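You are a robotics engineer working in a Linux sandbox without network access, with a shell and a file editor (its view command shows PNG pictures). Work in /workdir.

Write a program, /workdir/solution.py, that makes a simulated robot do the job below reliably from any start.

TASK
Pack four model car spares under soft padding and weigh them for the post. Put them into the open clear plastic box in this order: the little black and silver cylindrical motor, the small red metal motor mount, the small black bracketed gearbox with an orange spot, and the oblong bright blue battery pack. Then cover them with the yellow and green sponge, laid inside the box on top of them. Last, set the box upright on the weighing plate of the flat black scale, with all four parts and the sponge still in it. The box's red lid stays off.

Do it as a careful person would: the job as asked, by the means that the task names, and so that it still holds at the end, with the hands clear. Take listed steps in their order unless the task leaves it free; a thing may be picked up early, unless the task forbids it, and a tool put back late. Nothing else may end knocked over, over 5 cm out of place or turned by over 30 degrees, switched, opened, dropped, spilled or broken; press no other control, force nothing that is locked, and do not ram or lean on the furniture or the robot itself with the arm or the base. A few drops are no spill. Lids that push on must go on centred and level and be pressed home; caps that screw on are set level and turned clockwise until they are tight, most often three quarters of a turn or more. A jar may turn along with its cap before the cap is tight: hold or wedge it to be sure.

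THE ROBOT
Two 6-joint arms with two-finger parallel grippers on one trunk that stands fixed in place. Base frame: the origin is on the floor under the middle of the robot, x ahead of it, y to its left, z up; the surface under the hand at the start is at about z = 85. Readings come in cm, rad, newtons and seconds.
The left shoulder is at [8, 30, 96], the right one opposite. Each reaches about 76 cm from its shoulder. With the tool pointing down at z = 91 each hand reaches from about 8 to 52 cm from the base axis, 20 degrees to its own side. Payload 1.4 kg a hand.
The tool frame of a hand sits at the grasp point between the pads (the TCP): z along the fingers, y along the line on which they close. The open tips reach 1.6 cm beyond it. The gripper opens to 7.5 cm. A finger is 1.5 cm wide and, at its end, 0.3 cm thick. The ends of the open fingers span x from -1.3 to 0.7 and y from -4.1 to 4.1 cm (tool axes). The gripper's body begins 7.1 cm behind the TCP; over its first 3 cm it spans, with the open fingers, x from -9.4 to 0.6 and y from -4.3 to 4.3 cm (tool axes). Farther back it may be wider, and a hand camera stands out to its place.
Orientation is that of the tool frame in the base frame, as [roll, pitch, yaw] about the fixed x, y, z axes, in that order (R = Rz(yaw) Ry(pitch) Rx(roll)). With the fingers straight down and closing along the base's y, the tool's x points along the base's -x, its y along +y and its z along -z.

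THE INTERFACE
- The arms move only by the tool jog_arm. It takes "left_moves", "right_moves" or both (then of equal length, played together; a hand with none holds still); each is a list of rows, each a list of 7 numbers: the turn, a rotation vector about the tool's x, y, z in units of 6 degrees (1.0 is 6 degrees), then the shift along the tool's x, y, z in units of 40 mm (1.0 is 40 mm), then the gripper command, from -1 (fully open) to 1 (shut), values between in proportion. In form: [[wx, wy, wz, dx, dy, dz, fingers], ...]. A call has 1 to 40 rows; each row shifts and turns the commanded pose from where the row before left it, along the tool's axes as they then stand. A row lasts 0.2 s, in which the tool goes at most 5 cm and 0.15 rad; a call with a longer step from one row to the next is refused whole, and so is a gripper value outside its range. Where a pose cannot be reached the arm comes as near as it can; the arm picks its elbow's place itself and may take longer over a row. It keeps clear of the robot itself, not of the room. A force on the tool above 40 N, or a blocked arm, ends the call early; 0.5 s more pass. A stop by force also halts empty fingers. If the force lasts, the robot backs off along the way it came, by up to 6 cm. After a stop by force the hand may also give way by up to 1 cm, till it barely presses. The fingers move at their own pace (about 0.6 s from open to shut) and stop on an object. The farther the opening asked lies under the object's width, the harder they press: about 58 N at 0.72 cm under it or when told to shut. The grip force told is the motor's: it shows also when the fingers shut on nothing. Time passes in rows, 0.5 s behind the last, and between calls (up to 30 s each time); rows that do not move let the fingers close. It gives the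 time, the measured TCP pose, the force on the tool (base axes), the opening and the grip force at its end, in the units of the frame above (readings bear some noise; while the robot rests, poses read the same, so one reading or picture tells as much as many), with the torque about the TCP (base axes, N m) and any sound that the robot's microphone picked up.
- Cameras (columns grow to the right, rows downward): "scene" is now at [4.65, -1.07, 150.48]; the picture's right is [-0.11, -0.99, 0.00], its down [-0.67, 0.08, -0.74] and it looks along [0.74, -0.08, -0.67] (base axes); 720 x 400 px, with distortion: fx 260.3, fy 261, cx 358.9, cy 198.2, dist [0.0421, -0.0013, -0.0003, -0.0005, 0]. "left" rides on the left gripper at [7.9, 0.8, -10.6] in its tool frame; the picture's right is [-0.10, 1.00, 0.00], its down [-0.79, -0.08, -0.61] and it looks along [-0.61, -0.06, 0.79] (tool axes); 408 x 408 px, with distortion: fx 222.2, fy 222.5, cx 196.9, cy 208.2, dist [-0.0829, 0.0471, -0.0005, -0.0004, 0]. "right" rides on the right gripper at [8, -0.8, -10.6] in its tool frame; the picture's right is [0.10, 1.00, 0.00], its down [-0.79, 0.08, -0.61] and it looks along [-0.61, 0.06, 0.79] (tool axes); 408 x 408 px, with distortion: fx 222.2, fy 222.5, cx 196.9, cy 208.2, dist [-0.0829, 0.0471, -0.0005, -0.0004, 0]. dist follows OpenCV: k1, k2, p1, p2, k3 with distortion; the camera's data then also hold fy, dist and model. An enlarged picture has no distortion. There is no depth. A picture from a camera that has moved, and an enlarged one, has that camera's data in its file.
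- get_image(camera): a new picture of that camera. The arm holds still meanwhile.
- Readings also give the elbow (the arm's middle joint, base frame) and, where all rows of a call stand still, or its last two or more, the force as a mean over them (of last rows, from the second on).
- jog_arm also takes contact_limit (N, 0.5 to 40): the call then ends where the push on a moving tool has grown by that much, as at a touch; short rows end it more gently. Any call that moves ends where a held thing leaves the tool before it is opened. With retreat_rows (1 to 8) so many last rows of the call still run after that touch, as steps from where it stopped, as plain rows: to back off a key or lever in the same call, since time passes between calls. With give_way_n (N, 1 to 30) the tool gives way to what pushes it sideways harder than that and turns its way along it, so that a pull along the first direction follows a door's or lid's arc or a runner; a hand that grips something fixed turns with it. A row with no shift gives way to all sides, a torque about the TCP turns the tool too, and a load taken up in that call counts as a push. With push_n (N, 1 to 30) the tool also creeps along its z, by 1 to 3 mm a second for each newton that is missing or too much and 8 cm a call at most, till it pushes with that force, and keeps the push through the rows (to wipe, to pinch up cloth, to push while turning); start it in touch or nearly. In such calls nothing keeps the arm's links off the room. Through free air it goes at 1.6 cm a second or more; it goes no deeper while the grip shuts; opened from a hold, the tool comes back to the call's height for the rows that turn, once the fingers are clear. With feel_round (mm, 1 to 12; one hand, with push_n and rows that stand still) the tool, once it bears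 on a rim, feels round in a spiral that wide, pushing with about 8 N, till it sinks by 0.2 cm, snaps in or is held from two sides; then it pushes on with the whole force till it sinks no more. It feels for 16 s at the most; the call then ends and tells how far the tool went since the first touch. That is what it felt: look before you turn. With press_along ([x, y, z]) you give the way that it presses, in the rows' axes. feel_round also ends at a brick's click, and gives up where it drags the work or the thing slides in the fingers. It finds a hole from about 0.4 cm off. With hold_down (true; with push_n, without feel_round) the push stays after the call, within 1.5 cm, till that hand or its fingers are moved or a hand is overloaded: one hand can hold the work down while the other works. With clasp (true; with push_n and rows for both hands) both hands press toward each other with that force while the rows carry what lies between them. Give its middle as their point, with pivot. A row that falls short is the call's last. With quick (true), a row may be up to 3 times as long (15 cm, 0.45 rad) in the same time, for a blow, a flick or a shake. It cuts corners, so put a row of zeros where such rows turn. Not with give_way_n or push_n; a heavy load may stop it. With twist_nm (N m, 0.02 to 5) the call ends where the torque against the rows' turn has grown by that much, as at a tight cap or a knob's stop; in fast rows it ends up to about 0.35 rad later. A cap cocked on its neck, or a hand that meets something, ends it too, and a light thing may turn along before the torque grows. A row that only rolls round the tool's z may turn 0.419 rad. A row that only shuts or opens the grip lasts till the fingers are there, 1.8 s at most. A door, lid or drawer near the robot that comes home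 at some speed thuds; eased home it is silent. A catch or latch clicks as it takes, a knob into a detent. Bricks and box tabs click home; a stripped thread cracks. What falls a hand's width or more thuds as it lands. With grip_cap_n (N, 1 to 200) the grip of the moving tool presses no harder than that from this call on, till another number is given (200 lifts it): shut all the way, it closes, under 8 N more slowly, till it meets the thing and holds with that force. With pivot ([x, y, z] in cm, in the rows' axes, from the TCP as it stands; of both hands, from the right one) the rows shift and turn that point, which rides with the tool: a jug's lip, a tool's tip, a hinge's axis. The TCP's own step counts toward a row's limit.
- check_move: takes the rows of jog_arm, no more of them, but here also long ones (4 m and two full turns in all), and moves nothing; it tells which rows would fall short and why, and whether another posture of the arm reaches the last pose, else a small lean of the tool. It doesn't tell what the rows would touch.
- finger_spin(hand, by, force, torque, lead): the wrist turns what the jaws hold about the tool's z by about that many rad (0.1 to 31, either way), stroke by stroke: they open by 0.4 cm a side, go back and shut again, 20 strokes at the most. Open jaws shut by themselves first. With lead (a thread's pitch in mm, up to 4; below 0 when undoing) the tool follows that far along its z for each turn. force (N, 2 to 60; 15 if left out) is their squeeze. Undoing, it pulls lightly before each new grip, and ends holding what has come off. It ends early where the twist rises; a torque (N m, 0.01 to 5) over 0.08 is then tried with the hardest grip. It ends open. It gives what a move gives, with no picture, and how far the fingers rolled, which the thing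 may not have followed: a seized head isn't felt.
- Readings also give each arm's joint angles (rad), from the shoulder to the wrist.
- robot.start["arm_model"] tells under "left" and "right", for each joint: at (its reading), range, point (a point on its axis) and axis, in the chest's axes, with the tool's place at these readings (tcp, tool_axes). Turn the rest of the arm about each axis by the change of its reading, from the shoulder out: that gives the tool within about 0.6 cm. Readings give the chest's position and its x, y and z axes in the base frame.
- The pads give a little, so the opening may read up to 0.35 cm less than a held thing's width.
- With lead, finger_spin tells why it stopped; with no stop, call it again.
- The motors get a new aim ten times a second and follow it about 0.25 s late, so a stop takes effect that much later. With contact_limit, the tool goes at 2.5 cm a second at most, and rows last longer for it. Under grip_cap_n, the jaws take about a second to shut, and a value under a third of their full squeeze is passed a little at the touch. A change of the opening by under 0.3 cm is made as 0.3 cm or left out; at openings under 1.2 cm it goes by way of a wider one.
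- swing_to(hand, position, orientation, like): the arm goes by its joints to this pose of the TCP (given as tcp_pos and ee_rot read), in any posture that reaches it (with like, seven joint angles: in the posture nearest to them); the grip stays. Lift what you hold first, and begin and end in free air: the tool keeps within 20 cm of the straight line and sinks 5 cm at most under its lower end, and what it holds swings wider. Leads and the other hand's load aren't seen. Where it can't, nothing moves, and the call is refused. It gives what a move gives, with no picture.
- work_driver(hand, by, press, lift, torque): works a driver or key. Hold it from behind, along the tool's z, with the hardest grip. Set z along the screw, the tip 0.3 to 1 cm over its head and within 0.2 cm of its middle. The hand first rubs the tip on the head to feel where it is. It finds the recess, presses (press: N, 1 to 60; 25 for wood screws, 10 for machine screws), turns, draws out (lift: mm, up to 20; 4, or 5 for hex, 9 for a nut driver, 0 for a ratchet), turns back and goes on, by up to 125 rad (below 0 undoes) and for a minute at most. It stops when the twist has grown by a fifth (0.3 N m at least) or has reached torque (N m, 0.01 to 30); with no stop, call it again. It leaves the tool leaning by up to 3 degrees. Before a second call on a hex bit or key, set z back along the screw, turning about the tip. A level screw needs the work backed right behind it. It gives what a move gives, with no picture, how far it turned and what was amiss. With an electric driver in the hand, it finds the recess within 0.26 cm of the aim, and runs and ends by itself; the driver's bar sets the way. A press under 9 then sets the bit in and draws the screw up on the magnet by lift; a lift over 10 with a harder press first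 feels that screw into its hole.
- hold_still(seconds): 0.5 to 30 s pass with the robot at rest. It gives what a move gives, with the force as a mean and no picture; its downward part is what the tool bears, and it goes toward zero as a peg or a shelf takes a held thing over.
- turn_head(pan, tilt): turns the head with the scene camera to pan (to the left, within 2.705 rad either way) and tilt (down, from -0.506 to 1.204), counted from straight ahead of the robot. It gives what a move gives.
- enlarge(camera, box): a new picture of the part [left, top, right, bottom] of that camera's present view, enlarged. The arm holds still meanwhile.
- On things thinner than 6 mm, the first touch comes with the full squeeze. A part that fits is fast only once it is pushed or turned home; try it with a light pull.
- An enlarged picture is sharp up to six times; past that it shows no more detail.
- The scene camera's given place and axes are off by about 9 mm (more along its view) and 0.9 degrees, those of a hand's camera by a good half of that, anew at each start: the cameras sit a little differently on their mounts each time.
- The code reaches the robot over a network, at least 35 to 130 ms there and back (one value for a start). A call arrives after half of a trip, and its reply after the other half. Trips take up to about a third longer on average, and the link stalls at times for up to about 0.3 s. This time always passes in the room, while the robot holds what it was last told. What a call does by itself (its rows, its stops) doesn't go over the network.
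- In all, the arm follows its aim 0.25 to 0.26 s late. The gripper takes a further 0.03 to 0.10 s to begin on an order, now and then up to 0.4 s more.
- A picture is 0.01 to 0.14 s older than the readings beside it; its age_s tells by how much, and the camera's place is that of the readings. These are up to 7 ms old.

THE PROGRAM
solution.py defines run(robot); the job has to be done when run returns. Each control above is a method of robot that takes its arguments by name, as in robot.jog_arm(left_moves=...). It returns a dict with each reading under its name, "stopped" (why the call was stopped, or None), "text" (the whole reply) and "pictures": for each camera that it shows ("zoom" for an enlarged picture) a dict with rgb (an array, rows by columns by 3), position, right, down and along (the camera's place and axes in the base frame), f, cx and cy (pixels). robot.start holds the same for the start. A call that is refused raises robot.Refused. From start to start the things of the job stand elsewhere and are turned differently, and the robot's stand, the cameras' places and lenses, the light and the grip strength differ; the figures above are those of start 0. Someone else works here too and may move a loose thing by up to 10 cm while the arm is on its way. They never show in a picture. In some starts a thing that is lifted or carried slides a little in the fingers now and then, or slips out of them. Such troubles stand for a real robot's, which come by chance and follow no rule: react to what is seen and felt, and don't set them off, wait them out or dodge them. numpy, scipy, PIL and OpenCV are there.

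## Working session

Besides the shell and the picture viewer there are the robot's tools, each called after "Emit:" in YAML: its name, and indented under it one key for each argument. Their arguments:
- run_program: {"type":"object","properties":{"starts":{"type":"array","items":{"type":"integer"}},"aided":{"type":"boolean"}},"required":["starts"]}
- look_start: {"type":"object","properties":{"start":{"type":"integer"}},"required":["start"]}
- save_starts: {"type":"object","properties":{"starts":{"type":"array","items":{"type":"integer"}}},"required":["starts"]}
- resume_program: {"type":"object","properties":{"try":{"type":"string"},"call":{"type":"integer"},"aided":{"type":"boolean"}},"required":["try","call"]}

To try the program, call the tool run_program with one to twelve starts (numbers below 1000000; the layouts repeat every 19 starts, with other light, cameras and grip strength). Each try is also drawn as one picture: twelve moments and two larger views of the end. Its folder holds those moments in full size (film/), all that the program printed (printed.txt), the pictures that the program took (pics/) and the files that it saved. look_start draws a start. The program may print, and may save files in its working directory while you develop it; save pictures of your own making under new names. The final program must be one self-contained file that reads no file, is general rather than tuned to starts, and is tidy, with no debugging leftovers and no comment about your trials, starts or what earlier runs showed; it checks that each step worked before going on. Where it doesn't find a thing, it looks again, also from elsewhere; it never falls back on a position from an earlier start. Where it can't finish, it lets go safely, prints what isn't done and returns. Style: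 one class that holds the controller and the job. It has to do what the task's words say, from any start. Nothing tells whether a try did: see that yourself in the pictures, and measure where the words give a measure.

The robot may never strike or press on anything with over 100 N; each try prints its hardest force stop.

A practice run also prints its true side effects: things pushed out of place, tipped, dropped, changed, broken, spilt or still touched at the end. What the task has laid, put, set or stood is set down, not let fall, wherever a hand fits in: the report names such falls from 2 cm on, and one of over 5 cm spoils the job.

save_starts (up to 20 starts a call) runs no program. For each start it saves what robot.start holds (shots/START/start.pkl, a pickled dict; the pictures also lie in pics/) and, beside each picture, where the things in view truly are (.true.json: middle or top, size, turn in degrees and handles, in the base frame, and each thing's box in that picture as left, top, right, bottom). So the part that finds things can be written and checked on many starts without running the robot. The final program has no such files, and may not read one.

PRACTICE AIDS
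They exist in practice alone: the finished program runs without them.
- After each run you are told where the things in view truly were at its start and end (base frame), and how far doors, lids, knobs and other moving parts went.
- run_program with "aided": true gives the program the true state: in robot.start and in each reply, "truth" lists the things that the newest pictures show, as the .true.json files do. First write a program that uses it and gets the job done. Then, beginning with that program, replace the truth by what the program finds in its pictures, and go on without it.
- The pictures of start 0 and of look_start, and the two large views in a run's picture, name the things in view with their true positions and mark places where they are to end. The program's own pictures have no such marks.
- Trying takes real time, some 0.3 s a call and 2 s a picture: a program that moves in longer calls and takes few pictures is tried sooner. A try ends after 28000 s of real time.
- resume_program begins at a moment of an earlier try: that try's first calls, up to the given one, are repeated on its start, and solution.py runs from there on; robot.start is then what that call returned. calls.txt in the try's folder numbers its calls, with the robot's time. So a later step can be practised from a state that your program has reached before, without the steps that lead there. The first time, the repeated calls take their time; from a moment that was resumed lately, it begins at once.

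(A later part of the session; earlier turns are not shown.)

```bash
cd /workdir/dev; cat p1_head.py p2_find.py
```

```text
"""Pack four model car spares under a sponge in a clear box and set the box on the scale.

The head camera maps the table and finds the things on it. The arms' readings are some degrees off,
so each hand finds its true pose by matching the table's grain in its own camera against that map.
Lengths are in cm and angles in rad. A tool pose is [x, y, z, heading, tilt, lean]: the heading
points away from the hand's camera, the tilt turns the fingers from straight down toward the heading,
and the lean turns them along the line on which they close.
"""
from contextlib import suppress
from functools import partial
from itertools import product
from types import SimpleNamespace as Record

import cv2
import numpy as np
from scipy.ndimage import map_coordinates
from scipy.optimize import least_squares, linear_sum_assignment
from scipy.spatial.transform import Rotation

TABLE = 85.0
SIDES = {"left": 1, "right": -1}
UP = np.array([0, 0, 1.0])
rad = np.radians


# ---------------------------------------------------------------------------------------- shapes

def outline(half_x, half_y, corner):
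    """Points round a rectangle with rounded corners."""
    turn = np.concatenate([np.linspace(k, k + 1, 5) for k in range(4)]) * np.pi / 2
    signs = np.repeat([[1, 1], [-1, 1], [-1, -1], [1, -1]], 5, axis=0)
    return signs * [half_x - corner, half_y - corner] + corner * np.c_[np.cos(turn), np.sin(turn)]


def prism(half_x, half_y, height, corner=0.1, at=(0, 0)):
    ring = outline(half_x, half_y, corner) + at
    return np.vstack([np.insert(ring, 2, z, axis=1) for z in (0, height)])


def roller(radius, start, end, height):
    """A cylinder that lies along y with its axis at this height."""
    ring = outline(radius, radius, radius) + [0, height]
    return np.vstack([np.insert(ring, 1, y, axis=1) for y in (start, end)])


# Each thing is a union of convex pieces that stand on z = 0. Its grips are the directions in which
# the fingers may close on it, as (degrees from its x axis, width, cost).
SHAPES = {
    "motor": Record(
        size=(1.6, 2.1, 1.5), grips=[(0, 1.6, 0.0), (90, 2.1, 1.5)],
        pieces=[roller(0.71, -1.05, 0.85, 0.75), prism(0.8, 0.1, 1.5, at=(0, 0.95)),
                roller(0.1, 1.0, 1.9, 0.75)]),
    "mount": Record(
        size=(1.4, 1.9, 1.0), grips=[(0, 1.4, 0.0), (90, 1.9, 0.5)],
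        pieces=[prism(0.7, 0.68, 0.8, at=(0, -0.27)), prism(0.23, 0.48, 1.0, at=(0.47, 0.47))]),
    "gearbox": Record(
        size=(2.3, 2.4, 1.2), grips=[(0, 2.3, 0.0), (90, 2.4, 0.3)],
        pieces=[prism(0.72, 0.72, 1.1, 0.72, at=(-0.3, 0.2)), prism(0.45, 0.45, 1.1, 0.45, at=(0.7, 0.05)),
                prism(0.27, 1.2, 0.8, at=(-0.85, 0))]),
    "battery": Record(
        size=(3.8, 2.3, 1.0), grips=[(90, 2.3, 0.0), (0, 3.8, 0.5)], pieces=[prism(1.9, 1.13, 0.95, 0.2)]),
    "sponge": Record(size=(9.0, 6.0, 3.2), grips=[(90, 6.0, 0.0)], pieces=[prism(4.5, 3.0, 3.2, 0.6)]),
    "scale": Record(size=(22.0, 17.0, 1.8), pieces=[np.vstack([
        np.insert(outline(9.7, 7.2, 1.5), 2, 0, axis=1), np.insert(outline(11.0, 8.5, 2.0), 2, 1.8, axis=1)])]),
    "box": Record(size=(16.2, 9.0, 6.1), pieces=[np.vstack([
        np.insert(outline(7.15, 3.65, 2.0), 2, 0, axis=1), np.insert(outline(8.1, 4.5, 2.6), 2, 6.1, axis=1)])]),
}
PARTS = ("motor", "mount", "gearbox", "battery")
RIM_WIDTH, RIM_CORNER, WALL_THICKNESS, WALL_SLOPE, BOX_FLOOR = 0.5, 2.6, 0.7, 0.08, 0.4
SPONGE_TOP, PERCHED_TOP = 5.0, 8.0  # over the foot of the box, as it lies on the parts or on the rim
PLATE_OFFSET, DISPLAY_OFFSET = -1.8, 8.6  # along the scale's x axis

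# A finger, at these z of the tool: its thickness and the x of its back edge.
FINGER_Z = (-6.5, -5.0, -4.0, -3.0, -2.0, -1.0, 0.0, 1.0, 1.3, 1.6)
FINGER_THICKNESS = (2.3, 2.3, 1.95, 1.52, 1.11, 0.72, 0.53, 0.355, 0.29, 0.2)
FINGER_BACK = (-9.4, -8.5, -5.7, -4.2, -3.34, -2.74, -2.09, -1.34, -0.98, -0.4)
FINGER_FRONT, FULL_OPENING = 0.5, 7.5


def turn(vector):
    return Rotation.from_rotvec(vector).as_matrix()


def to_world(thing, points):
    """Points in a thing's own frame (origin in the middle of its foot) in the base frame."""
    return np.asarray(points, float) @ turn([0, 0, thing.yaw]).T + thing.at


def to_local(thing, points):
    return (points - thing.at) @ turn([0, 0, thing.yaw])


def placed(box, inner):
    """A pose given in the box's frame, in the base frame."""
    return Record(at=to_world(box, inner.at), yaw=box.yaw + inner.yaw)


def inside_box(box, thing):
    """A pose given in the base frame, in the box's frame."""
    return changed(thing, at=to_local(box, thing.at), yaw=thing.yaw - box.yaw)


def wrap(angle, period=2 * np.pi):
    return (angle + period / 2) % period - period / 2


def finger_edges(opening, z):
    """Four edges of each finger at these z: outer front, inner back, inner front and outer back."""
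    thick, back = np.interp(z, FINGER_Z, FINGER_THICKNESS), np.interp(z, FINGER_Z, FINGER_BACK)
    front, inner = np.full(len(z), FINGER_FRONT), np.full(len(z), opening / 2)
    edges = [(front, inner + thick), (back, inner), (front, inner), (back, inner + thick)]
    return np.array([[np.c_[x, side * y, z] for x, y in edges] for side in (-1, 1)])


# --------------------------------------------------------------------------------------- cameras

def make_view(picture):
    axes = Rotation.from_matrix(np.c_[picture["right"], picture["down"], picture["along"]]).as_matrix()
    logs = np.log(cv2.GaussianBlur(picture["rgb"].astype(np.float32), (0, 0), 0.5) + 10)
    return Record(logs=logs, seen=np.ones(logs.shape[:2], np.float32), eye=np.array(picture["position"], float),
                  axes=axes, focal=np.array([picture["f"], picture.get("fy", picture["f"])]),
                  centre=np.array([picture["cx"], picture["cy"]]), dist=picture.get("dist", np.zeros(5)))


def changed(record, **fields):
    return Record(**{**vars(record), **fields})


def nudged(view, nudge, pivot):
    """The view with its camera turned about the pivot by nudge[:3] and shifted by nudge[3:]."""
    spin = turn(nudge[:3])
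    return changed(view, eye=pivot + nudge[3:] + spin @ (view.eye - pivot), axes=spin @ view.axes)


def project(view, points):
    local = (points - view.eye) @ view.axes
    x, y = np.moveaxis(local[..., :2] / np.maximum(local[..., 2:], 1e-3), -1, 0)
    k1, k2, p1, p2 = view.dist[:4]
    r2 = np.minimum(x * x + y * y, 4)
    gain = 1 + k1 * r2 + k2 * r2 * r2
    return np.stack([x * gain + 2 * p1 * x * y + p2 * (r2 + 2 * x * x),
                     y * gain + 2 * p2 * x * y + p1 * (r2 + 2 * y * y)], -1) * view.focal + view.centre


def cast(eye, directions, z):
    """Where rays from the eye meet the level z."""
    return eye + directions * (z - eye[..., 2:]) / np.minimum(directions[..., 2:], -1e-3)


def level_grid(low, high, z, per_cm):
    x, y = np.meshgrid(*(np.arange(a, b, 1 / per_cm) for a, b in zip(low, high)))
    return np.dstack([x, y, np.full(x.shape, z)])


def sample(view, image, points):
    pixels = np.clip(project(view, points), -99, 9999).astype(np.float32)
    return cv2.remap(image, pixels[..., 0], pixels[..., 1], cv2.INTER_LINEAR)


def stitch(views, low, high, per_cm, level=TABLE):
    """One view straight down on a level, from views that share their eye."""
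    grid = level_grid(low, high, level, per_cm)
    seen = [sample(view, cv2.erode(view.seen, None, borderValue=0), grid) > 0.99 for view in views]
    count = np.sum(seen, 0, dtype=np.float32)
    logs = sum(sample(view, view.logs, grid) * mask[..., None] for view, mask in zip(views, seen))
    eye = views[0].eye
    return Record(logs=logs / np.maximum(count, 1)[..., None], seen=np.minimum(count, 1), eye=eye,
                  axes=np.diag([1.0, 1.0, -1.0]), focal=np.full(2, per_cm * (eye[2] - level)),
                  centre=(eye[:2] - low) * per_cm, dist=np.zeros(5), grid=grid, per_cm=per_cm)


def blur(image, sigma, mask=None):
    if mask is None:
        return cv2.GaussianBlur(image.astype(np.float32), (0, 0), sigma)
    return blur(image * mask, sigma) / (blur(mask, sigma) + 1e-4)


def disc(radius):
    return cv2.getStructuringElement(cv2.MORPH_ELLIPSE, (2 * round(radius) + 1,) * 2)


def grown(mask, radius):
    """The mask widened by so many pixels, or narrowed if that is below zero."""
    return (cv2.dilate if radius > 0 else cv2.erode)(mask.astype(np.uint8), disc(abs(radius))) > 0


def hues(logs):
    """Redness and yellowness of each pixel; both are near zero for grey."""
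    return logs[..., 0] - logs[..., 1:].mean(-1), logs[..., 1] - logs[..., 2]


def bare_table(view):
    red, yellow = hues(view.logs)
    return (red > 0.25) & (red < 1.25) & (np.abs(yellow - 0.04) < 0.3 * red) & (view.seen > 0)


# ----------------------------------------------------------------------- finding the hand's pose

GRAIN_PER_CM = 8


def grain(view, grid):
    """The table's fine pattern in colour and in gloss, seen from above, and where it shows."""
    red, grey = (np.maximum(np.exp(logs) - 9, 1) for logs in (view.logs[..., 0], view.logs[..., 1:].mean(-1)))
    layers = sample(view, np.dstack([np.log(np.maximum(red ** 2.2 - grey ** 2.2, 1)) / 2.2, np.log(grey),
                                     bare_table(view)]).astype(np.float32), grid)
    mask = grown(layers[..., 2] > 0.99, -2).astype(np.float32)
    bands = [(blur(layers[..., k], 1.1, mask) - blur(layers[..., k], wide, mask)) * mask
             for k, wide in enumerate((3.5, 6))]
    return np.dstack([band / np.sqrt(blur(band * band, 5, mask) + 1e-6) for band in bands]), mask


def match_grain(chart, view, half, reach):
    """Middles of table patches as the view places them, and where the chart has the same patches."""
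    origin = chart.grid[0, 0, :2]
    span = min(2.2 * (view.eye[2] - TABLE), 30)
    low, high = (np.clip((view.eye[:2] + s * span - origin) * GRAIN_PER_CM, 0, chart.grid.shape[1::-1]).astype(int)
                 for s in (-1, 1))
    grid = chart.grid[low[1]:high[1], low[0]:high[0]]
    if min(grid.shape[:2]) < 8:
        return np.zeros((2, 0, 3))
    pattern, mask = grain(view, grid)
    half, reach = int(half * GRAIN_PER_CM), int(reach * GRAIN_PER_CM)
    padded = np.pad(chart.pattern, [(half + reach,) * 2] * 2 + [(0, 0)])[low[1]:, low[0]:]
    size, pairs = 2 * (half + reach) + 1, []
    for i in range(half, mask.shape[0] - half, 12):
        for j in range(half, mask.shape[1] - half, 12):
            patch = np.s_[i - half:i + half + 1, j - half:j + half + 1]
            if mask[patch].mean() < 0.6:
                continue
            score = cv2.matchTemplate(padded[i:i + size, j:j + size], pattern[patch], cv2.TM_CCORR)
            row, col = np.unravel_index(score.argmax(), score.shape)
            if 0 < row < 2 * reach and 0 < col < 2 * reach and score.max() > 0.4 * mask[patch].sum():
                peaks = (score[row, col - 1:col + 2], score[row - 1:row + 2, col])
                fine = [0.5 * (a - c) / (a - 2 * b + c - 1e-9) for a, b, c in peaks]
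                middle = grid[patch][mask[patch] > 0].mean(0)
                pairs.append((middle, middle + np.r_[np.add([col, row], fine) - reach, 0] / GRAIN_PER_CM))
    return np.array(pairs).reshape(-1, 2, 3).transpose(1, 0, 2)


def misses(view, rays, targets):
    """How far rays (in the camera's axes) land on the table from their targets."""
    return (cast(view.eye, rays @ view.axes.T, TABLE) - targets)[:, :2]


def register(chart, view, pivot, doubt, least):
    """The nudge about the pivot that makes a hand's view agree with the chart in at least so many patches, or None.

    The doubt says how large each of the nudge's six numbers may well be."""
    nudge = np.zeros(6)
    for half, reach, tolerance in ((2.5, 1.5 + 45 * doubt[0], 0.7), (2.0, 1.5, 0.35), (1.5, 0.6, 0.2)):
        now = nudged(view, nudge, pivot)
        sources, targets = match_grain(chart, now, half, reach)
        if len(sources) < 0.6 * least:
            return None
        rays = (sources - now.eye) @ now.axes
        good = cv2.estimateAffine2D(sources[:, :2].copy(), targets[:, :2].copy(),
                                    ransacReprojThreshold=tolerance)[1].ravel() > 0
        for _ in range(3):
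            nudge = least_squares(
                lambda x: np.r_[misses(nudged(view, x, pivot), rays, targets)[good].ravel() * 1.5 / tolerance, x / doubt],
                nudge, loss="soft_l1").x
            good = np.linalg.norm(misses(nudged(view, nudge, pivot), rays, targets), axis=1) < tolerance
    if good.sum() < max(least, 0.5 * len(good)):
        return None
    return Record(nudge=nudge, rays=rays[good], targets=targets[good])


def head_nudge(head, sightings):
    """The nudges of the head's camera and of each sighting that make the views and readings agree best."""
    def errors(x):
        fixed = nudged(head, x[:6], head.eye)
        rows = [x[:3] / 0.01, x[3:6] / 0.6]
        for sighting, nudge in zip(sightings, x[6:].reshape(-1, 6)):
            targets = cast(fixed.eye, (sighting.targets - head.eye) @ head.axes @ fixed.axes.T, TABLE)
            view = nudged(sighting.view, nudge, sighting.tcp)
            rows += [misses(view, sighting.rays, targets).ravel() / 0.15, nudge[:3] / 0.08, nudge[3:] / 0.35]
        return np.concatenate(rows)
    return least_squares(errors, np.concatenate([np.zeros(6)] + [s.nudge for s in sightings])).x.reshape(-1, 6)


def camera_shift(views):
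    """How far a hand camera sits from its given place, from the edges of the open fingers.

    The views are in the tool's frame."""
    lines = finger_edges(FULL_OPENING, np.arange(1.4, -4.1, -0.15))[:, :2]
    lines = [lines[0, 0], lines[1, 0], lines[0, 1, :26], lines[1, 1, :26]]
    lines += [np.linspace([FINGER_FRONT, y, 1.6], [FINGER_FRONT, y + 0.15, 1.6], 7) for y in (-3.98, 3.83)]
    points = np.vstack([(line[1:] + line[:-1]) / 2 for line in lines])
    along = np.vstack([np.diff(project(views[0], line), axis=0) for line in lines])
    along /= np.linalg.norm(along, axis=1, keepdims=True)
    slopes = [(view, np.gradient(blur(view.logs[..., k], 0.6))) for view in views for k in (0, 1)]
    best = np.zeros(3)
    for span, steps in ((1.6, 21), (0.2, 9), (0.05, 5)):
        shifts = best + np.stack(np.meshgrid(*[np.linspace(-span, span, steps)] * 3), -1).reshape(-1, 3)
        score = 0
        for view, (down, right) in slopes:
            where = np.moveaxis(project(view, points - shifts[:, None])[..., ::-1], -1, 0)
            across = (map_coordinates(right, where, order=1) * along[:, 1]
                      - map_coordinates(down, where, order=1) * along[:, 0])
            score = score + np.sqrt(np.abs(across)).sum(1)
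        best = shifts[score.argmax()]
    return best


# ---------------------------------------------------------------------------- finding the things

def paint(view, pieces):
    """The pixels of the view that these convex pieces cover."""
    mask = np.zeros(view.seen.shape, np.uint8)
    for piece in pieces:
        corners = np.clip(project(view, piece), -2000, 2000) * 16
        cv2.fillConvexPoly(mask, cv2.convexHull(corners.astype(np.int32)), 1, shift=4)
    return mask > 0


def silhouette(view, name, thing):
    return paint(view, [to_world(thing, piece) for piece in SHAPES[name].pieces])


def read_colours(view, table=None):
    """Adds masks of the colours that the things have to a view from above.

    The table is the convex outline of its top; without it, it is taken from the view."""
    red, yellow = hues(view.logs)
    bare = grown(bare_table(view), -1)
    if table is None:
        _, labels, stats, _ = cv2.connectedComponentsWithStats(grown(bare, -0.4 * view.per_cm).astype(np.uint8))
        top = grown(labels == 1 + stats[1:, cv2.CC_STAT_AREA].argmax(), 0.4 * view.per_cm)
        table = np.insert(cv2.convexHull(view.grid[top][:, :2].astype(np.float32))[:, 0], 2, TABLE, axis=1)
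    small = [cv2.resize(a.astype(np.float32), None, fx=0.25, fy=0.25, interpolation=cv2.INTER_AREA)
             for a in (red * bare, view.logs[..., 0] * bare, bare)]
    weight = blur(small[2], 0.6 * view.per_cm) + 0.02
    usual_red, usual_light = (
        cv2.resize((blur(a, 0.6 * view.per_cm) + 0.02 * a.sum() / (small[2].sum() + 1)) / weight, red.shape[::-1])
        for a in small[:2])
    known = paint(view, [table]) & (view.seen > 0)
    blue = known & (yellow < -0.35) & (red < 0)
    sponge = known & ((yellow > 0.2) & (red < 0) | (yellow > 0.5) & (red < 1.25 * yellow))
    grey = known & (red < 0.55 * usual_red) & ~blue & ~sponge
    vivid = known & (red > usual_red + 0.45) & (yellow < 0.3)
    dark = known & (view.logs[..., 0] < usual_light - 0.75) & ~blue & ~sponge
    return changed(view, table=table, known=known, blue=blue, sponge=sponge, green=sponge & (red < 0), grey=grey,
                   vivid=vivid, metal=grey | dark, light=view.logs[..., 1] - usual_light)


def best_stencil(view, evidence, stencil, near, span, yaws):
    """The place and turn, within span of near, at which a stencil drawn at near fits the evidence best."""
    span, best = int(span * view.per_cm), Record(at=near, yaw=0.0, score=-1.0)
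    padded = np.pad(evidence.astype(np.float32), span)
    for yaw in yaws:
        weights = stencil(Record(at=near, yaw=yaw)).astype(np.float32)
        left, top, width, height = cv2.boundingRect((weights != 0).astype(np.uint8))
        if width:
            score = cv2.matchTemplate(padded[top:top + height + 2 * span, left:left + width + 2 * span],
                                      weights[top:top + height, left:left + width], cv2.TM_CCORR)
            _, value, _, place = cv2.minMaxLoc(score)
            if value > best.score:
                shift = np.subtract(place, span) / view.per_cm
                best = Record(at=near + np.r_[shift, 0], yaw=wrap(yaw), score=value)
    return best


def contrast_stencil(inside, outside):
    return (inside / max(inside.sum(), 1) - outside / max(outside.sum(), 1)) / 2


def fit_stencil(view, evidence, visible, stencil, near, span, yaws, least_share):
    """Searches coarsely, then finely. A score of 1 is a perfect fit of as much as is visible."""
    best = best_stencil(view, evidence * visible, stencil, near, span, yaws)
    finer = (yaws[1] - yaws[0]) * np.linspace(-1, 1, 9) if len(yaws) > 1 else 0
    best = best_stencil(view, evidence * visible, stencil, best.at, 0.7, np.atleast_1d(best.yaw + finer))
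    return changed(best, score=best.score / max((np.abs(stencil(best)) * visible).sum(), least_share))


def fit_solid(view, name, mask, visible, near, span, yaws):
    """Fits a thing's silhouette to a mask."""
    def stencil(pose):
        inside = silhouette(view, name, pose)
        return contrast_stencil(inside, grown(inside, (0.4 if name in PARTS else 1.0) * view.per_cm) & ~inside)
    return fit_stencil(view, 2.0 * mask - 1, visible, stencil, near, span, yaws, 0.6)


def within_rim(view, box, inset):
    """The pixels that lie within the box's rim by at least this much."""
    length, width, height = SHAPES["box"].size
    ring = outline(length / 2 - inset, width / 2 - inset, RIM_CORNER - inset)
    return paint(view, [to_world(box, np.insert(ring, 2, height - 0.1, axis=1))])


def fit_box(views, near, span, yaws):
    """Fits the box by its rim, which is a milky ring."""
    view = stitch(views, near[:2] - span - 11, near[:2] + span + 11, 8 if span > 3 else 14,
                  near[2] + SHAPES["box"].size[2] - 0.1)
    fine, wide = (blur(view.logs[..., 1:].min(-1), sigma * view.per_cm, view.seen) for sigma in (0.08, 0.5))

    def stencil(pose):
        rings = [within_rim(view, pose, inset) for inset in (-0.55, -0.15, 0.05, RIM_WIDTH, 0.65, 0.95)]
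        return contrast_stencil(rings[2] & ~rings[3], rings[0] & ~rings[1] | rings[4] & ~rings[5])
    return fit_stencil(view, np.clip((fine - wide) / 0.04, -1, 1), view.seen, stencil, near, span, yaws, 0.25)


def blobs(view, mask, least, most):
    """The mask's connected pieces with an area (cm2) in this range, largest first."""
    closed = grown(grown(mask, 0.2 * view.per_cm), -0.2 * view.per_cm)
    _, labels, stats, _ = cv2.connectedComponentsWithStats(closed.astype(np.uint8))
    areas = stats[:, cv2.CC_STAT_AREA] / view.per_cm ** 2
    return [labels == k for k in np.argsort(-areas) if k and least < areas[k] < most]


def foot(view, mask, height):
    """The place on the table of a thing of this height that shows as this mask."""
    middle = cast(view.eye, view.grid[mask].mean(0) - view.eye, TABLE + height / 2)
    return np.r_[middle[:2], TABLE]


def within_reach(point):
    return np.hypot(point[0] - 8, abs(point[1]) - 30) < 78


def covered(view, things, margin=0.3):
    """The pixels that these things cover."""
    pieces = [to_world(thing, piece) for name, thing in things.items() if name in SHAPES
              for piece in SHAPES[name].pieces]
    return grown(paint(view, pieces), margin * view.per_cm)


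def find_scale(view, visible, old):
    """The scale, with its x axis toward the display, or None."""
    def display(fit):
        window = paint(view, [to_world(fit, np.insert(outline(0.9, 2.6, 0.1) + [DISPLAY_OFFSET, 0], 2, 1.8, axis=1))])
        return (contrast_stencil(window, grown(window, 0.8 * view.per_cm) & ~window) * view.light).sum()
    if old:
        fit = fit_solid(view, "scale", view.grey, visible, old.at, 1.5, old.yaw + rad([-3, 0, 3]))
        if fit.score > 0.75:
            return fit
    places = [foot(view, blob, 1.8) for blob in blobs(view, grown(view.grey & visible, -1.2 * view.per_cm), 30, 600)]
    fits = [fit_solid(view, "scale", view.grey, visible, at, 8, rad(np.arange(0, 180, 6))) for at in places]
    fits = [changed(fit, yaw=fit.yaw + flip) for fit in fits for flip in (0, np.pi) if fit.score > 0.6]
    return max((fit for fit in fits if within_reach(fit.at)), key=lambda fit: fit.score + display(fit), default=None)


def find_sponge(view, visible):
    """The sponge, or None. With no green showing, it has to fit its outline all the better."""
    fits = []
    for blob in blobs(view, view.sponge & visible, 25, 125):
        fit = fit_solid(view, "sponge", view.sponge, visible, foot(view, blob, 3.2), 4, rad(np.arange(0, 180, 6)))
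        fits.append(changed(fit, score=fit.score - 0.15 * ((blob & view.green).sum() < 0.05 * blob.sum())))
    return max((fit for fit in fits if fit.score > 0.6 and within_reach(fit.at)), key=lambda fit: fit.score, default=None)


def spot_parts(view, visible):
    """Rough places of small things that lie alone on the table, each with the parts that it may be."""
    spots = []
    for names, mask, least, most in ((["battery"], view.blue, 0.8, 18), (["mount"], view.vivid, 0.8, 7),
                                     (["motor", "gearbox"], view.metal, 1.5, 13)):
        for blob in blobs(view, mask & visible, least, most):
            hull = paint(view, [view.grid[blob]])
            depth = cv2.distanceTransform(blob.astype(np.uint8), cv2.DIST_L2, 3).max() / view.per_cm
            around = grown(hull, 1.4 * view.per_cm) & ~grown(hull, 0.7 * view.per_cm) & visible
            alone = (around & bare_table(view)).sum() > 0.4 * around.sum()
            if alone and (len(names) == 1 or depth > 0.45) and within_reach(foot(view, hull, 1.1)):
                spots.append(Record(at=foot(view, hull, 1.1), names=names))
                visible = visible & ~grown(hull, 0.7 * view.per_cm if "battery" in names else 2)
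    return spots


def fit_small(views, table, things, name, near, yaws):
    """Fits a part or the sponge in a close view. Its shine is the share of it that is not dark."""
    reach = SHAPES[name].size[0] + 4
    view = read_colours(stitch(views, near[:2] - reach, near[:2] + reach, 20 if name in PARTS else 10), table)
    masks = {"mount": view.vivid, "sponge": view.sponge, "battery": view.grey | view.blue}
    mask = masks.get(name, view.metal | view.vivid)
    others = {key: things[key] for key in ("box", "scale", "sponge") if key in things and key != name}
    visible = view.known & (~covered(view, others, 0.15) | mask & ~view.metal)
    fit = fit_solid(view, name, mask, visible, near, 1.8, yaws)
    body = silhouette(view, name, fit) & view.grey & visible
    return changed(fit, shine=(view.light[body] > -0.15).sum() / max(body.sum(), 1))


def find_packed(views, box, name, others):
    """A part on the box's floor, in the box's frame, or None. The other things are not taken for it."""
    view = stitch(views, box.at[:2] - 11, box.at[:2] + 11, 16)
    free = paint(view, [to_world(box, prism(6.6, 3.0, 1.8, 1.8))]) & (view.seen > 0) & ~covered(view, others, 0.15)
    colours, direct = np.dstack([view.logs[..., 0], *hues(view.logs)]), within_rim(view, box, RIM_WIDTH)
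    contrast = (colours - np.median(colours[direct], axis=0)) * np.where(direct[..., None], 1.0, [1.0, 2.0, 2.0])
    dark, red, blue = contrast[..., 0] < -0.38, contrast[..., 1] > 0.25, contrast[..., 2] < -0.2
    if name == "battery":
        mask = paint(view, [view.grid[blob] for blob in blobs(view, blue & free, 1.0, 18)])
    else:
        mask = grown(grown(free & (red if name == "mount" else dark & ~blue), 3), -3)
    fit = fit_solid(view, name, mask, view.seen, box.at + BOX_FLOOR * UP, 7, rad(np.arange(0, 360, 15)))
    return inside_box(box, fit) if fit.score > 0.3 else None


def find_cover(views, box, top):
    """The sponge in or on the box with its top at this height, in the box's frame, or None."""
    view = stitch(views, box.at[:2] - 14, box.at[:2] + 14, 10, box.at[2] + top)
    red, yellow = hues(view.logs)
    mask = (red < 0.04) & (yellow > 0.1) | (yellow > 0.4) & (red < 0.8 * yellow)
    near = box.at + (top - SHAPES["sponge"].size[2]) * UP
    visible = within_rim(view, box, 0.7) | ~covered(view, {"box": box}) | mask
    fit = fit_solid(view, "sponge", mask, visible, near, 7, box.yaw + rad(np.arange(-88, 90, 8)))
    return inside_box(box, fit) if fit.score > 0.4 else None


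def lies_flat(cover):
    """Whether the sponge, seen at this pose in the box's frame, fits between the walls."""
    return cover.score > 0.5 and abs(cover.at[0]) < 3.3 and abs(cover.at[1]) < 1.3 and abs(wrap(cover.yaw)) < rad(20)


def clutter_map(view, visible):
    """How far each place on the table is from the things that have no part in the job, and from the edge."""
    other = grown(visible & ~bare_table(view), -0.3 * view.per_cm)
    other = np.any([np.zeros_like(other)] + blobs(view, other, 14, np.inf), 0)
    gaps, margins = (cv2.distanceTransform(free.astype(np.uint8), cv2.DIST_L2, 5) / view.per_cm
                     for free in (~other, view.known))
    return Record(gaps=gaps - 0.3, margins=margins, origin=view.grid[0, 0, :2], per_cm=view.per_cm)
```

```bash
cd /workdir/dev; cat p3_plan.py
```

```text
# --------------------------------------------------------------------------------------- the arms

SHOULDER = np.array([6.0, 30.0, 96.0])  # on the left arm's upright axis
SHOULDER_OUT, UPPER_ARM, FOREARM, WRIST_LINK, ELBOW_KINK = 2.0, 26.4, 25.22, 7.4, 0.24
WRIST_TO_TCP, FINGERTIP, CAMERA = np.array([[4.4, 0, 16.63], [0.05, 0, 1.4], [8.0, 0, -10.6]])
PITCH_LIMIT, ROLL_LIMIT, LEAST_BEND, MOST_BEND = 1.536, 2.06, 0.3, 2.8
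BODY = np.array([[x, y, z] for x in (-9.4, -4.5, 0.6) for y in (-4.8, 0, 4.8) for z in (-7.1, -10.0)]
                + [[8.6 + 1.9 * np.cos(a), y, -11.4 + 1.9 * np.sin(a)] for a in rad([-30, 10, 50, 90]) for y in (-2, 2)]
                + [[x, y, z] for x in (1.2, 7.6) for y in (-3, 3) for z in (-15, -19)])


def tool_axes(poses):
    return Rotation.from_euler("ZYX", poses[..., 3:] * [1, -1, 1]).as_matrix() * [-1, 1, -1]


def tool_pose(position, axes):
    return np.r_[position, Rotation.from_matrix(axes * [-1, 1, -1]).as_euler("ZYX") * [1, -1, 1]]


def tool_points(poses, points):
    """Points of the tool's frame in the base frame, for each pose."""
    return points @ np.swapaxes(tool_axes(poses), -1, -2) + poses[..., None, :3]


def wrist(hand, position, axes):
    """The wrist's place from the shoulder, its pitch from straight down, and its three joints' axes."""
    place, fingers = position - axes @ WRIST_TO_TCP - hand.shoulder, axes[..., 2]
    out = place * [1, 1, 0] / np.linalg.norm(place[..., :2], axis=-1, keepdims=True)
    pitch = np.arctan2((fingers * out).sum(-1), -fingers[..., 2])
    swing = out * np.cos(pitch)[..., None] + UP * np.sin(pitch)[..., None]
    return place, pitch, np.stack([np.cross(UP, out), swing, fingers], -1)


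def skew(hand, position, axes):
    """The turn from the tool's axes as read to its true axes."""
    return turn(wrist(hand, position, axes)[2] @ hand.twist)


def as_read(hand, poses):
    """The position and axes that the arm reads when its tool truly has these poses."""
    position, true_axes = poses[..., :3] - hand.shift, tool_axes(poses)
    axes = true_axes
    for _ in range(3):
        axes = np.swapaxes(skew(hand, position, axes), -1, -2) @ true_axes
    return position, axes


def joint_room(hand, poses):
    """How far the joints stay from their limits at these poses; below zero they are out of reach."""
    position, axes = as_read(hand, poses)
    place, pitch, joints = wrist(hand, position, axes)
    out = np.linalg.norm(place[..., :2], axis=-1) - SHOULDER_OUT - WRIST_LINK * np.sin(pitch)
    up = place[..., 2] + WRIST_LINK * np.cos(pitch)
    bend = np.arccos(np.clip((out ** 2 + up ** 2 - UPPER_ARM ** 2 - FOREARM ** 2) / (2 * UPPER_ARM * FOREARM), -1, 1))
    lift = np.arctan2(out, up) - np.arctan2(FOREARM * np.sin(bend), UPPER_ARM + FOREARM * np.cos(bend))
    roll = np.arccos(np.clip(-(axes[..., 0] * joints[..., 1]).sum(-1), -1, 1))
    return np.min([(bend - LEAST_BEND) / 3, MOST_BEND - bend, ROLL_LIMIT - roll,
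                   PITCH_LIMIT - np.abs(np.pi - pitch - lift - bend - ELBOW_KINK)], axis=0)


def bearing(hand, point):
    return np.arctan2(point[..., 1] - hand.shoulder[1], point[..., 0] - hand.shoulder[0])


def route(hand, start, goal, fractions):
    """Poses on the way from start to goal, swinging round the arm's upright axis."""
    a, b = (np.r_[bearing(hand, p), np.linalg.norm((p[:3] - hand.shoulder)[:2]), p[2],
                  wrap(p[3] - bearing(hand, p)), p[4:]] for p in (start, goal))
    swing, out, z, heading, tilt, lean = (a + np.outer(fractions, b - a)).T
    return np.c_[hand.shoulder[:2] + out[:, None] * np.c_[np.cos(swing), np.sin(swing)], z, heading + swing, tilt, lean]


def backed(poses, rise):
    """The poses drawn back by this height, between straight up and along the fingers."""
    fingers = tool_axes(poses)[..., 2]
    back = UP - 0.6 * fingers * [1, 1, 0]
    return np.concatenate([poses[..., :3] + rise * back, poses[..., 3:]], -1)


def shrugged(hand, pose, rise):
    """The pose after the shoulder alone has raised the tool by this much."""
    arm = pose[:3] - hand.shoulder
    spin = turn(np.cross(arm, UP) * rise / (arm[:2] ** 2).sum())
    return tool_pose(hand.shoulder + spin @ arm, spin @ tool_axes(pose))


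def carried(poses, old, new):
    """Tool poses that keep their place on a thing as it goes from its old pose to a new one."""
    return np.concatenate([to_world(new, to_local(old, poses[..., :3])), poses[..., 3:] + [new.yaw - old.yaw, 0, 0]], -1)


# -------------------------------------------------------------------------------------- planning

SLOTS = {"motor": (-3.1, 1.3), "mount": (-3.1, -1.3), "gearbox": (-0.4, 0.0), "battery": (2.8, 0.0)}
PICK_RISE = {"sponge": 7.8, "box": 4.0, **dict.fromkeys(PARTS, 7.8)}
PLACE_RISE = {"sponge": 5.5, "box": 1.8, **dict.fromkeys(PARTS, 7.4)}
NO_LOAD = np.zeros((0, 3))
SPONGE_BITE, SPONGE_LEVEL, WALL_BITE = 1.6, 2.9, 2.4
LIFT_RISE, DRAG_RISE, TRAVEL_Z, CLUTTER_HEIGHT, SLIP_MARGIN = 4.0, 3.5, 97.5, 10.0, 9.0
TIGHT_COST, WORST_COST = 5.5, 14.0


def combinations(*choices):
    return (values.ravel() for values in np.meshgrid(*choices, indexing="ij"))


def beside(local, length, width, corner):
    """The signed distance of points from a rounded rectangle about the origin."""
    excess = np.abs(local[..., :2]) - [length / 2 - corner, width / 2 - corner]
    return np.linalg.norm(np.maximum(excess, 0), axis=-1) + np.minimum(excess.max(-1), 0) - corner


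def look_up(clutter, layer, points):
    cells = np.moveaxis((points[..., 1::-1] - clutter.origin[::-1]) * clutter.per_cm, -1, 0)
    return map_coordinates(getattr(clutter, layer), cells, order=0, mode="nearest")


def distance(name, thing, points):
    """How far points are from a thing; the box counts as its walls."""
    if name == "clutter":
        aside, above = look_up(thing, "gaps", points), points[..., 2] - TABLE - CLUTTER_HEIGHT
    else:
        local, (length, width, height) = to_local(thing, points), SHAPES[name].size
        aside, above = beside(local, length, width, RIM_CORNER if name == "box" else 0.3), local[..., 2] - height
        if name == "box":
            aside = np.abs(aside + WALL_THICKNESS / 2 - WALL_SLOPE * np.minimum(above, 0)) - WALL_THICKNESS / 2
    return np.hypot(np.maximum(aside, 0), np.maximum(above, 0)) + np.minimum(np.maximum(aside, above), 0)


def crowding(poses, opening, load, things, caution):
    """A cost for how near the hand and its load come to the table and the things at these poses."""
    fingers = finger_edges(opening, np.linspace(1.6, -6.5, 16)).reshape(-1, 3)
    points = tool_points(poses, np.vstack([BODY, fingers, load]))
    cost = np.maximum(1 - (points[:, :len(BODY), 2].min(1) - TABLE) / 1.2, 0) ** 2 * 3
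    for name, thing in things.items():
        if name == "clutter" or np.linalg.norm(thing.at - poses[:, :3], axis=1).min() < 30:
            wanted, weight = {"box": (0.7, 1), "scale": (0.8, 1), "clutter": (1.2, 1)}.get(name, (0.5, 0.45))
            cost += weight * np.maximum(1 - distance(name, thing, points).min(1) / wanted / caution, 0) ** 2
    return 4 * cost


def cheapest(hand, poses, costs, opening, load, things, rise, start=None):
    """The best of these poses to go down to, or to slide to from a start, counting reach and room; or None."""
    room = np.minimum(joint_room(hand, poses), joint_room(hand, backed(poses, rise)))
    costs = np.where(room > 0.02, costs + 10 * np.maximum(0.1 - room, 0), np.inf)
    order, best = np.argsort(costs), Record(cost=WORST_COST, pose=None)
    for first in range(0, len(order), 200):
        batch = order[first:first + 200]
        batch = batch[costs[batch] < best.cost]
        if not len(batch):
            break
        if start is None:
            ways = [crowding(backed(poses[batch], part * rise), opening, load, things, 1) for part in (0, 0.6)]
        else:
            ways = [2 * crowding(start + part * (poses[batch] - start), opening, load, things, 2.5)
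                    for part in np.linspace(0.2, 1, 5)]
        totals = costs[batch] + np.max(ways, axis=0)
        if totals.min() < best.cost:
            best = Record(cost=totals.min(), pose=poses[batch[totals.argmin()]])
    return None if best.pose is None else best


def poses_at(spots, angles, anchor, lowest):
    """Poses with these angles that put a tool point over the spots, and the lowest of some others level with them."""
    axes = tool_axes(np.c_[spots, angles])
    return np.c_[spots[:, :2] - (axes @ anchor)[:, :2], spots[:, 2] - (axes[:, 2] @ lowest.T).min(1), angles]


def fingertips(opening):
    return finger_edges(opening, np.array([1.0, 1.6])).reshape(-1, 3)


def grasps(name, thing, tilt):
    """Ways to take hold of a thing at this tilt, as sets of poses with their costs, width and opening."""
    origin = Record(at=np.zeros(3), yaw=0.0)
    if name == "box":
        length, width, height = SHAPES[name].size
        walls = [(side, length / 2, 0) for side in (0, 180)] + list(product((90, 270), [width / 2], (0, -2.5, 2.5, -5, 5)))
        for (side, out, along), flip in product(walls, (-90, 90)):
            spot = np.array([[out - WALL_THICKNESS / 2 - WALL_SLOPE, along, height - WALL_BITE]])
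            axes = turn([0, WALL_SLOPE, 0]) @ tool_axes(np.array([0, 0, 0, rad(flip), tilt, 0]))
            anchor = FINGERTIP - [0.3, 0, 1.0]
            pose = poses_at(spot, tool_pose(UP, axes)[None, 3:], anchor, fingertips(0))
            yield Record(poses=carried(pose, origin, changed(thing, yaw=thing.yaw + rad(side))),
                         costs=np.array([0.15 * along ** 2]), width=WALL_THICKNESS, opening=2.4)
        return
    sponge = name == "sponge"
    for (direction, width, cost), along in product(SHAPES[name].grips, (0, -1.5, 1.5) if sponge else (0,)):
        flip, askew, lean = combinations((0, 180), (0,) if sponge else (0, -12, 12, -24, 24), (0, -6, 6))
        opening = min(width + 2.2, FULL_OPENING)
        level = SHAPES[name].size[2] - SPONGE_BITE - 0.04 * np.abs(lean) if sponge else np.full(len(lean), 0.15)
        spots = np.c_[np.full(len(lean), along), 0 * lean, level]
        angles = np.c_[rad(direction + 90 + flip + askew), np.full(len(flip), tilt), rad(lean)]
        yield Record(poses=carried(poses_at(spots, angles, FINGERTIP, fingertips(opening)), origin, thing),
                     costs=cost + 0.5 * abs(along) + (askew / 15) ** 2 + np.abs(lean) / 3, width=width, opening=opening)


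def load_of(name, thing, pose, width):
    """What the hand holds after it has gripped the thing at this pose."""
    lattice = np.array(list(product(np.linspace(-0.5, 0.5, 5), (-0.5, 0, 0.5), (0, 1)))) * SHAPES[name].size
    corners = to_world(thing, SHAPES[name].pieces[0][::2] if name == "box" else lattice)
    corners = (corners - pose[:3]) @ tool_axes(pose)
    if name != "box":
        corners[:, 1] -= corners[:, 1].mean()
    return Record(name=name, corners=corners, width=width, yaw=thing.yaw - pose[3], slant=pose[4:], source=pose)


def release_opening(load):
    return 2.0 if load.name == "box" else load.width + (0.2 if load.name == "sponge" else 0.5)


def set_down(hand, load, things, packed):
    """The best pose for setting the load down where it belongs, or None. Packed parts are in the box's frame."""
    name, base = load.name, things["scale" if load.name == "box" else "box"]
    others = {key: thing for key, thing in things.items() if key != name}
    if name == "box":
        u, v, yaw, tilt, lean = combinations(*[np.arange(-1.5, 1.6, 0.5)] * 2, np.arange(0, 360, 10), (0,), (0,))
        spots = np.c_[u + PLATE_OFFSET, v, np.full(len(u), SHAPES["scale"].size[2])]
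        costs = u ** 2 + v ** 2 + np.abs(wrap(base.yaw + rad(yaw) - things["box"].yaw)) + 0.5 * np.abs(np.sin(2 * rad(yaw)))
        del others["scale"]
    elif name == "sponge":
        ends = np.array([to_world(part, piece)[:, 0] for key, part in packed.items()
                         for piece in [prism(SHAPES[key].size[0] / 2, SHAPES[key].size[1] / 2, 0)]])
        u, yaw, tilt, lean = combinations((0, -0.5, 0.5), (0, 180), (0, -5, 5, -10, 10), (0, -5, 5))
        spots = np.c_[u + np.clip((ends.min() + ends.max()) / 2, -2, 2), 0 * u, np.full(len(u), SPONGE_LEVEL)]
        costs = 2 * np.abs(u) + (tilt / 7) ** 2 + (lean / 5) ** 2
    else:
        u, v, yaw, tilt, lean = combinations(*[np.arange(-1.6, 1.7, 0.4)] * 2, np.arange(0, 360, 10),
                                             (0, -7, 7, -14, 14), (0, -6, 6, -12, 12))
        spots = np.c_[u + SLOTS[name][0], v + SLOTS[name][1], np.full(len(u), BOX_FLOOR + 0.15)]
        costs = u ** 2 + v ** 2 + (tilt / 15) ** 2 + (lean / 15) ** 2
        yaw = yaw + np.degrees(load.yaw)
        others.update({key: placed(base, part) for key, part in packed.items()})
    angles = np.c_[base.yaw + rad(yaw) - load.yaw, load.slant + rad(np.c_[tilt, lean])]
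    ahead = np.abs(wrap(angles[:, 0] - bearing(hand, base.at))) < ROLL_LIMIT
    opening = release_opening(load)
    poses = poses_at(to_world(base, spots[ahead]), angles[ahead], load.corners.mean(0),
                     np.vstack([load.corners, fingertips(opening)]))
    return cheapest(hand, poses, costs[ahead], opening, load.corners, others, PLACE_RISE[name])


def overhang(things, points, margin=3.5):
    """A cost for how far each set of points comes within this margin of the table's edge."""
    return np.maximum(margin - look_up(things["clutter"], "margins", points).min(-1), 0) ** 2


def lift_off(hand, load, things):
    """The pose to lift a load to: low, and so far from the table's edge that it stays on the table if it slips."""
    if load.name != "box":
        x, y = combinations(*[np.arange(-8, 8.1, 1.0)] * 2)
        poses = load.source + np.c_[x, y, np.full(len(x), LIFT_RISE), np.zeros((len(x), 3))]
        costs = np.hypot(x, y) / 4 + overhang(things, poses[:, None, :3], SLIP_MARGIN) / 8
        others = {key: thing for key, thing in things.items() if key != load.name}
        best = cheapest(hand, poses, costs, load.width, load.corners, others, 0, backed(load.source, 1.0))
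        if best:
            return best.pose
    return backed(load.source, PICK_RISE[load.name])


def set_nearer(yaw, hand, load, things, packed):
    """The best pose for standing the box on the table at about this yaw, well within reach; or None."""
    x, y, spin = combinations(np.arange(34, 58, 1.5), np.arange(-18, 19, 1.5), rad([0, -10, 10]))
    spots, others = np.c_[x, y, np.full(len(x), TABLE)], {key: things[key] for key in things if key != "box"}
    angles = np.c_[yaw + spin - load.yaw, np.tile(load.slant, (len(x), 1))]
    poses = poses_at(spots, angles, load.corners.mean(0), load.corners)
    costs = np.hypot(x - 40, y) / 3 + np.abs(spin) + overhang(things, tool_points(poses, load.corners)) / 3
    for part in set(PARTS) & set(things):
        local = Rotation.from_rotvec(np.outer(yaw + spin, -UP)).apply(things[part].at - spots)
        costs += np.maximum(4.5 - beside(local, *SHAPES["box"].size[:2], RIM_CORNER), 0) ** 2
    return cheapest(hand, poses, costs, release_opening(load), load.corners, others, PICK_RISE["box"])


def grasp_options(hands, name, things, packed):
    """The good ways of gripping a thing where it lies, best first."""
    others = {key: thing for key, thing in things.items() if key != name}
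    if "sponge" in packed:
        others["sponge"] = placed(things["box"], packed["sponge"])
    options = []
    for hand, tilt in product(hands, rad(np.arange(-30, 61, 5))):
        for grasp in grasps(name, things[name], tilt):
            pick = cheapest(hand, grasp.poses, grasp.costs + 3 * (tilt - rad(25)) ** 2, grasp.opening, NO_LOAD,
                            others, PICK_RISE[name])
            if pick:
                options.append(changed(pick, hand=hand, width=grasp.width, opening=grasp.opening))
    return sorted(options, key=lambda option: option.cost)


def plan_transfer(hands, name, things, packed, destination=set_down):
    """The best hand and grasp for taking a thing to its place, or None."""
    best, tried = None, 0
    for option in grasp_options(hands, name, things, packed):
        if best and (option.cost > best.cost or name in PARTS and tried > 5):
            break
        place = destination(option.hand, load_of(name, things[name], option.pose, option.width), things, packed)
        tried += 1
        if place and (best is None or option.cost + place.cost < best.cost):
            best = changed(option, cost=option.cost + place.cost, place=place)
    return best


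def plan_fetch(hands, things, packed, plan_next):
    """How to stand the box elsewhere so that the plan for the next step turns out best, or None."""
    box, plans = things["box"], []
    for spin in rad([0, -30, 30, -60, 60, -90, 90]):
        destination = partial(set_nearer, box.yaw + spin)
        plan = plan_transfer(hands, "box", things, packed, destination)
        if plan:
            grip, release = (Record(at=pose[:3], yaw=pose[3]) for pose in (plan.pose, plan.place.pose))
            following = plan_next({**things, "box": placed(release, inside_box(grip, box))})
            if following:
                plans.append(changed(plan, cost=plan.cost / 3 + abs(spin) / 2 + following.cost, destination=destination))
    return min(plans, key=lambda plan: plan.cost, default=None)


def shortfall(hand, name, thing, shifts):
    """By how much the thing, moved by each of these shifts, still lies too far off for an easy grip."""
    toward = bearing(hand, thing.at)
    grips = [pose for grasp in grasps(name, thing, rad(35)) for pose in grasp.poses[grasp.costs < 0.1]]
    room = [np.max([joint_room(hand, grip + shifts + step) for grip in grips], 0)
            for step in np.outer(np.arange(0, 18, 1.5), [-np.cos(toward), -np.sin(toward), 0, 0, 0, 0])]
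    return 1.5 * (np.cumsum(np.array(room) > 0.05, 0) == 0).sum(0)


def press_angles(toward, rolls):
    """Angles of a hand that points down and away from its shoulder, with their costs."""
    swing, pitch, roll = combinations(rad(np.arange(-40, 41, 10)), rad(np.arange(15, 66, 2.5)), rad(rolls))
    axes = tool_axes(np.c_[np.zeros((len(roll), 3)), toward + swing, pitch, 0 * roll]) @ turn(np.outer(roll, UP))
    return np.array([tool_pose(UP, each)[3:] for each in axes]), swing ** 2 + pitch + np.abs(roll) / 3


def plan_drag(hands, name, things):
    """How to press the fingertips on a thing and slide it toward where it can be gripped, or None.

    Two fingertips side by side can turn the thing too; the shut and rolled hand reaches farther.
    A thing rolls over if it is pressed nearer to its leading edge than it is high."""
    thing, (length, width, height) = things[name], SHAPES[name].size
    others = {key: other for key, other in things.items() if key != name}
    hand = min(hands, key=lambda hand: np.linalg.norm(thing.at - hand.shoulder))
    shifts = np.c_[tuple(combinations(*[np.arange(-13.5, 14, 1.5)] * 2, *[[0]] * 4))]
    shifts = shifts[np.linalg.norm(shifts, axis=1) > 2]
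    lengths = np.linalg.norm(shifts, axis=1)
    pulls, plans = height * shifts[:, :3] / lengths[:, None], []
    for opening, rolls, spins in [(0.3, [-90, -60, 0, 60, 90], [0])] + [(2.8, [0], np.arange(-60, 61, 15))] * (name == "sponge"):
        angles, awkward = press_angles(bearing(hand, thing.at), rolls)
        goals = [changed(thing, yaw=thing.yaw + spin) for spin in rad(spins)]
        usual = np.concatenate([lengths / 8 + abs(goal.yaw - thing.yaw) + shortfall(hand, name, goal, shifts) / 2
                                for goal in goals])
        for u, v in product(np.linspace(-0.3, 0.3, 5), np.linspace(-0.25, 0.25, 5)):
            spot = np.array([u * length, v * width, height - 0.3])
            poses = poses_at(np.tile(to_world(thing, spot), (len(angles), 1)), angles, FINGERTIP, fingertips(opening))
            start = cheapest(hand, poses, awkward + (3 * u) ** 2, opening, NO_LOAD, others, DRAG_RISE)
            if start:
                load = load_of(name, thing, start.pose, width).corners
                ends = np.vstack([carried(start.pose, thing, goal) + shifts for goal in goals])
                leads = np.array([beside(spot + pulls @ turn(goal.yaw * UP), length, width, 0.3) for goal in goals])
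                rolling = np.maximum(np.maximum(leads, leads[len(goals) // 2]).ravel() + height / 4, 0) ** 2
                end = cheapest(hand, ends, usual + 8 * rolling + overhang(things, tool_points(ends, load)),
                               opening, load, others, DRAG_RISE, start.pose)
                if end:
                    plans.append(changed(start, cost=start.cost + end.cost, hand=hand, opening=opening, end=end.pose))
    return min(plans, key=lambda plan: plan.cost, default=None)


def sight_angles(points):
    """How far ahead of the tool's axis and how far aside the hand's camera sees points of the tool's frame."""
    x, y, z = np.moveaxis(points - CAMERA, -1, 0)
    return np.arctan2(-x, z), np.abs(np.arctan2(y, np.hypot(x, z)))


def hidden(hand, poses, points, things):
    """For each pose, the share of these points that the hand's camera would miss or see only through the box."""
    ahead, aside = sight_angles((points - poses[:, None, :3]) @ tool_axes(poses))
    missed = (ahead < rad(2)) | (ahead > rad(55)) | (aside > rad(33))
    if hand.load:
        load_ahead, load_aside = sight_angles(hand.load.corners)
        missed |= (ahead > load_ahead.min() - rad(4)) & (aside < load_aside.max() + rad(2))
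    middle = points.mean(0)
    if "box" in things and beside(to_local(things["box"], middle), *SHAPES["box"].size[:2], RIM_CORNER) > -1:
        rays = middle + np.linspace(0.1, 0.7, 25)[:, None] * (tool_points(poses, CAMERA[None]) - middle)
        missed |= distance("box", things["box"], rays).min(1, keepdims=True) < 0.8
    return missed.mean(1)


def viewpoint(hand, points, things, near=None):
    """The best pose for looking at these points and at the table round them; the near one, if that will do."""
    middle = points.mean(0)
    heading, tilt, ahead, aside = combinations(rad(np.arange(-100, 101, 10)), rad([0, 10, 20, 30, 35]),
                                               rad([5, 15, 25, 35]), (0, -4, 4, -8, 8))
    poses = np.c_[np.tile([*middle[:2], TRAVEL_Z + 1], (len(tilt), 1)), heading + bearing(hand, middle), tilt, 0 * tilt]
    camera = tool_points(poses, CAMERA[None])[:, 0] - middle
    offsets = np.c_[camera[:, 2] * np.tan(tilt + ahead), aside, 0 * tilt]
    poses[:, :2] -= (camera + Rotation.from_rotvec(np.outer(poses[:, 3], UP)).apply(offsets))[:, :2]
    costs = 3 * (tilt + ahead - rad(35)) ** 2 + np.abs(ahead - rad(20)) + np.abs(aside) / 20
    if near is not None:
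        costs = np.r_[costs + 1.2 + np.abs(wrap(poses[:, 3] - near[3])), 12 * max(near[4] - rad(35), 0)]
        poses = np.vstack([poses, near])
    costs += 5 * hidden(hand, poses, points, things) + 100 * (joint_room(hand, poses) < 0.015)
    if hand.load:
        costs += overhang(things, poses[:, None, :3], SLIP_MARGIN - 3) / 10
    return Record(cost=costs.min(), pose=poses[costs.argmin()], hand=hand)
```

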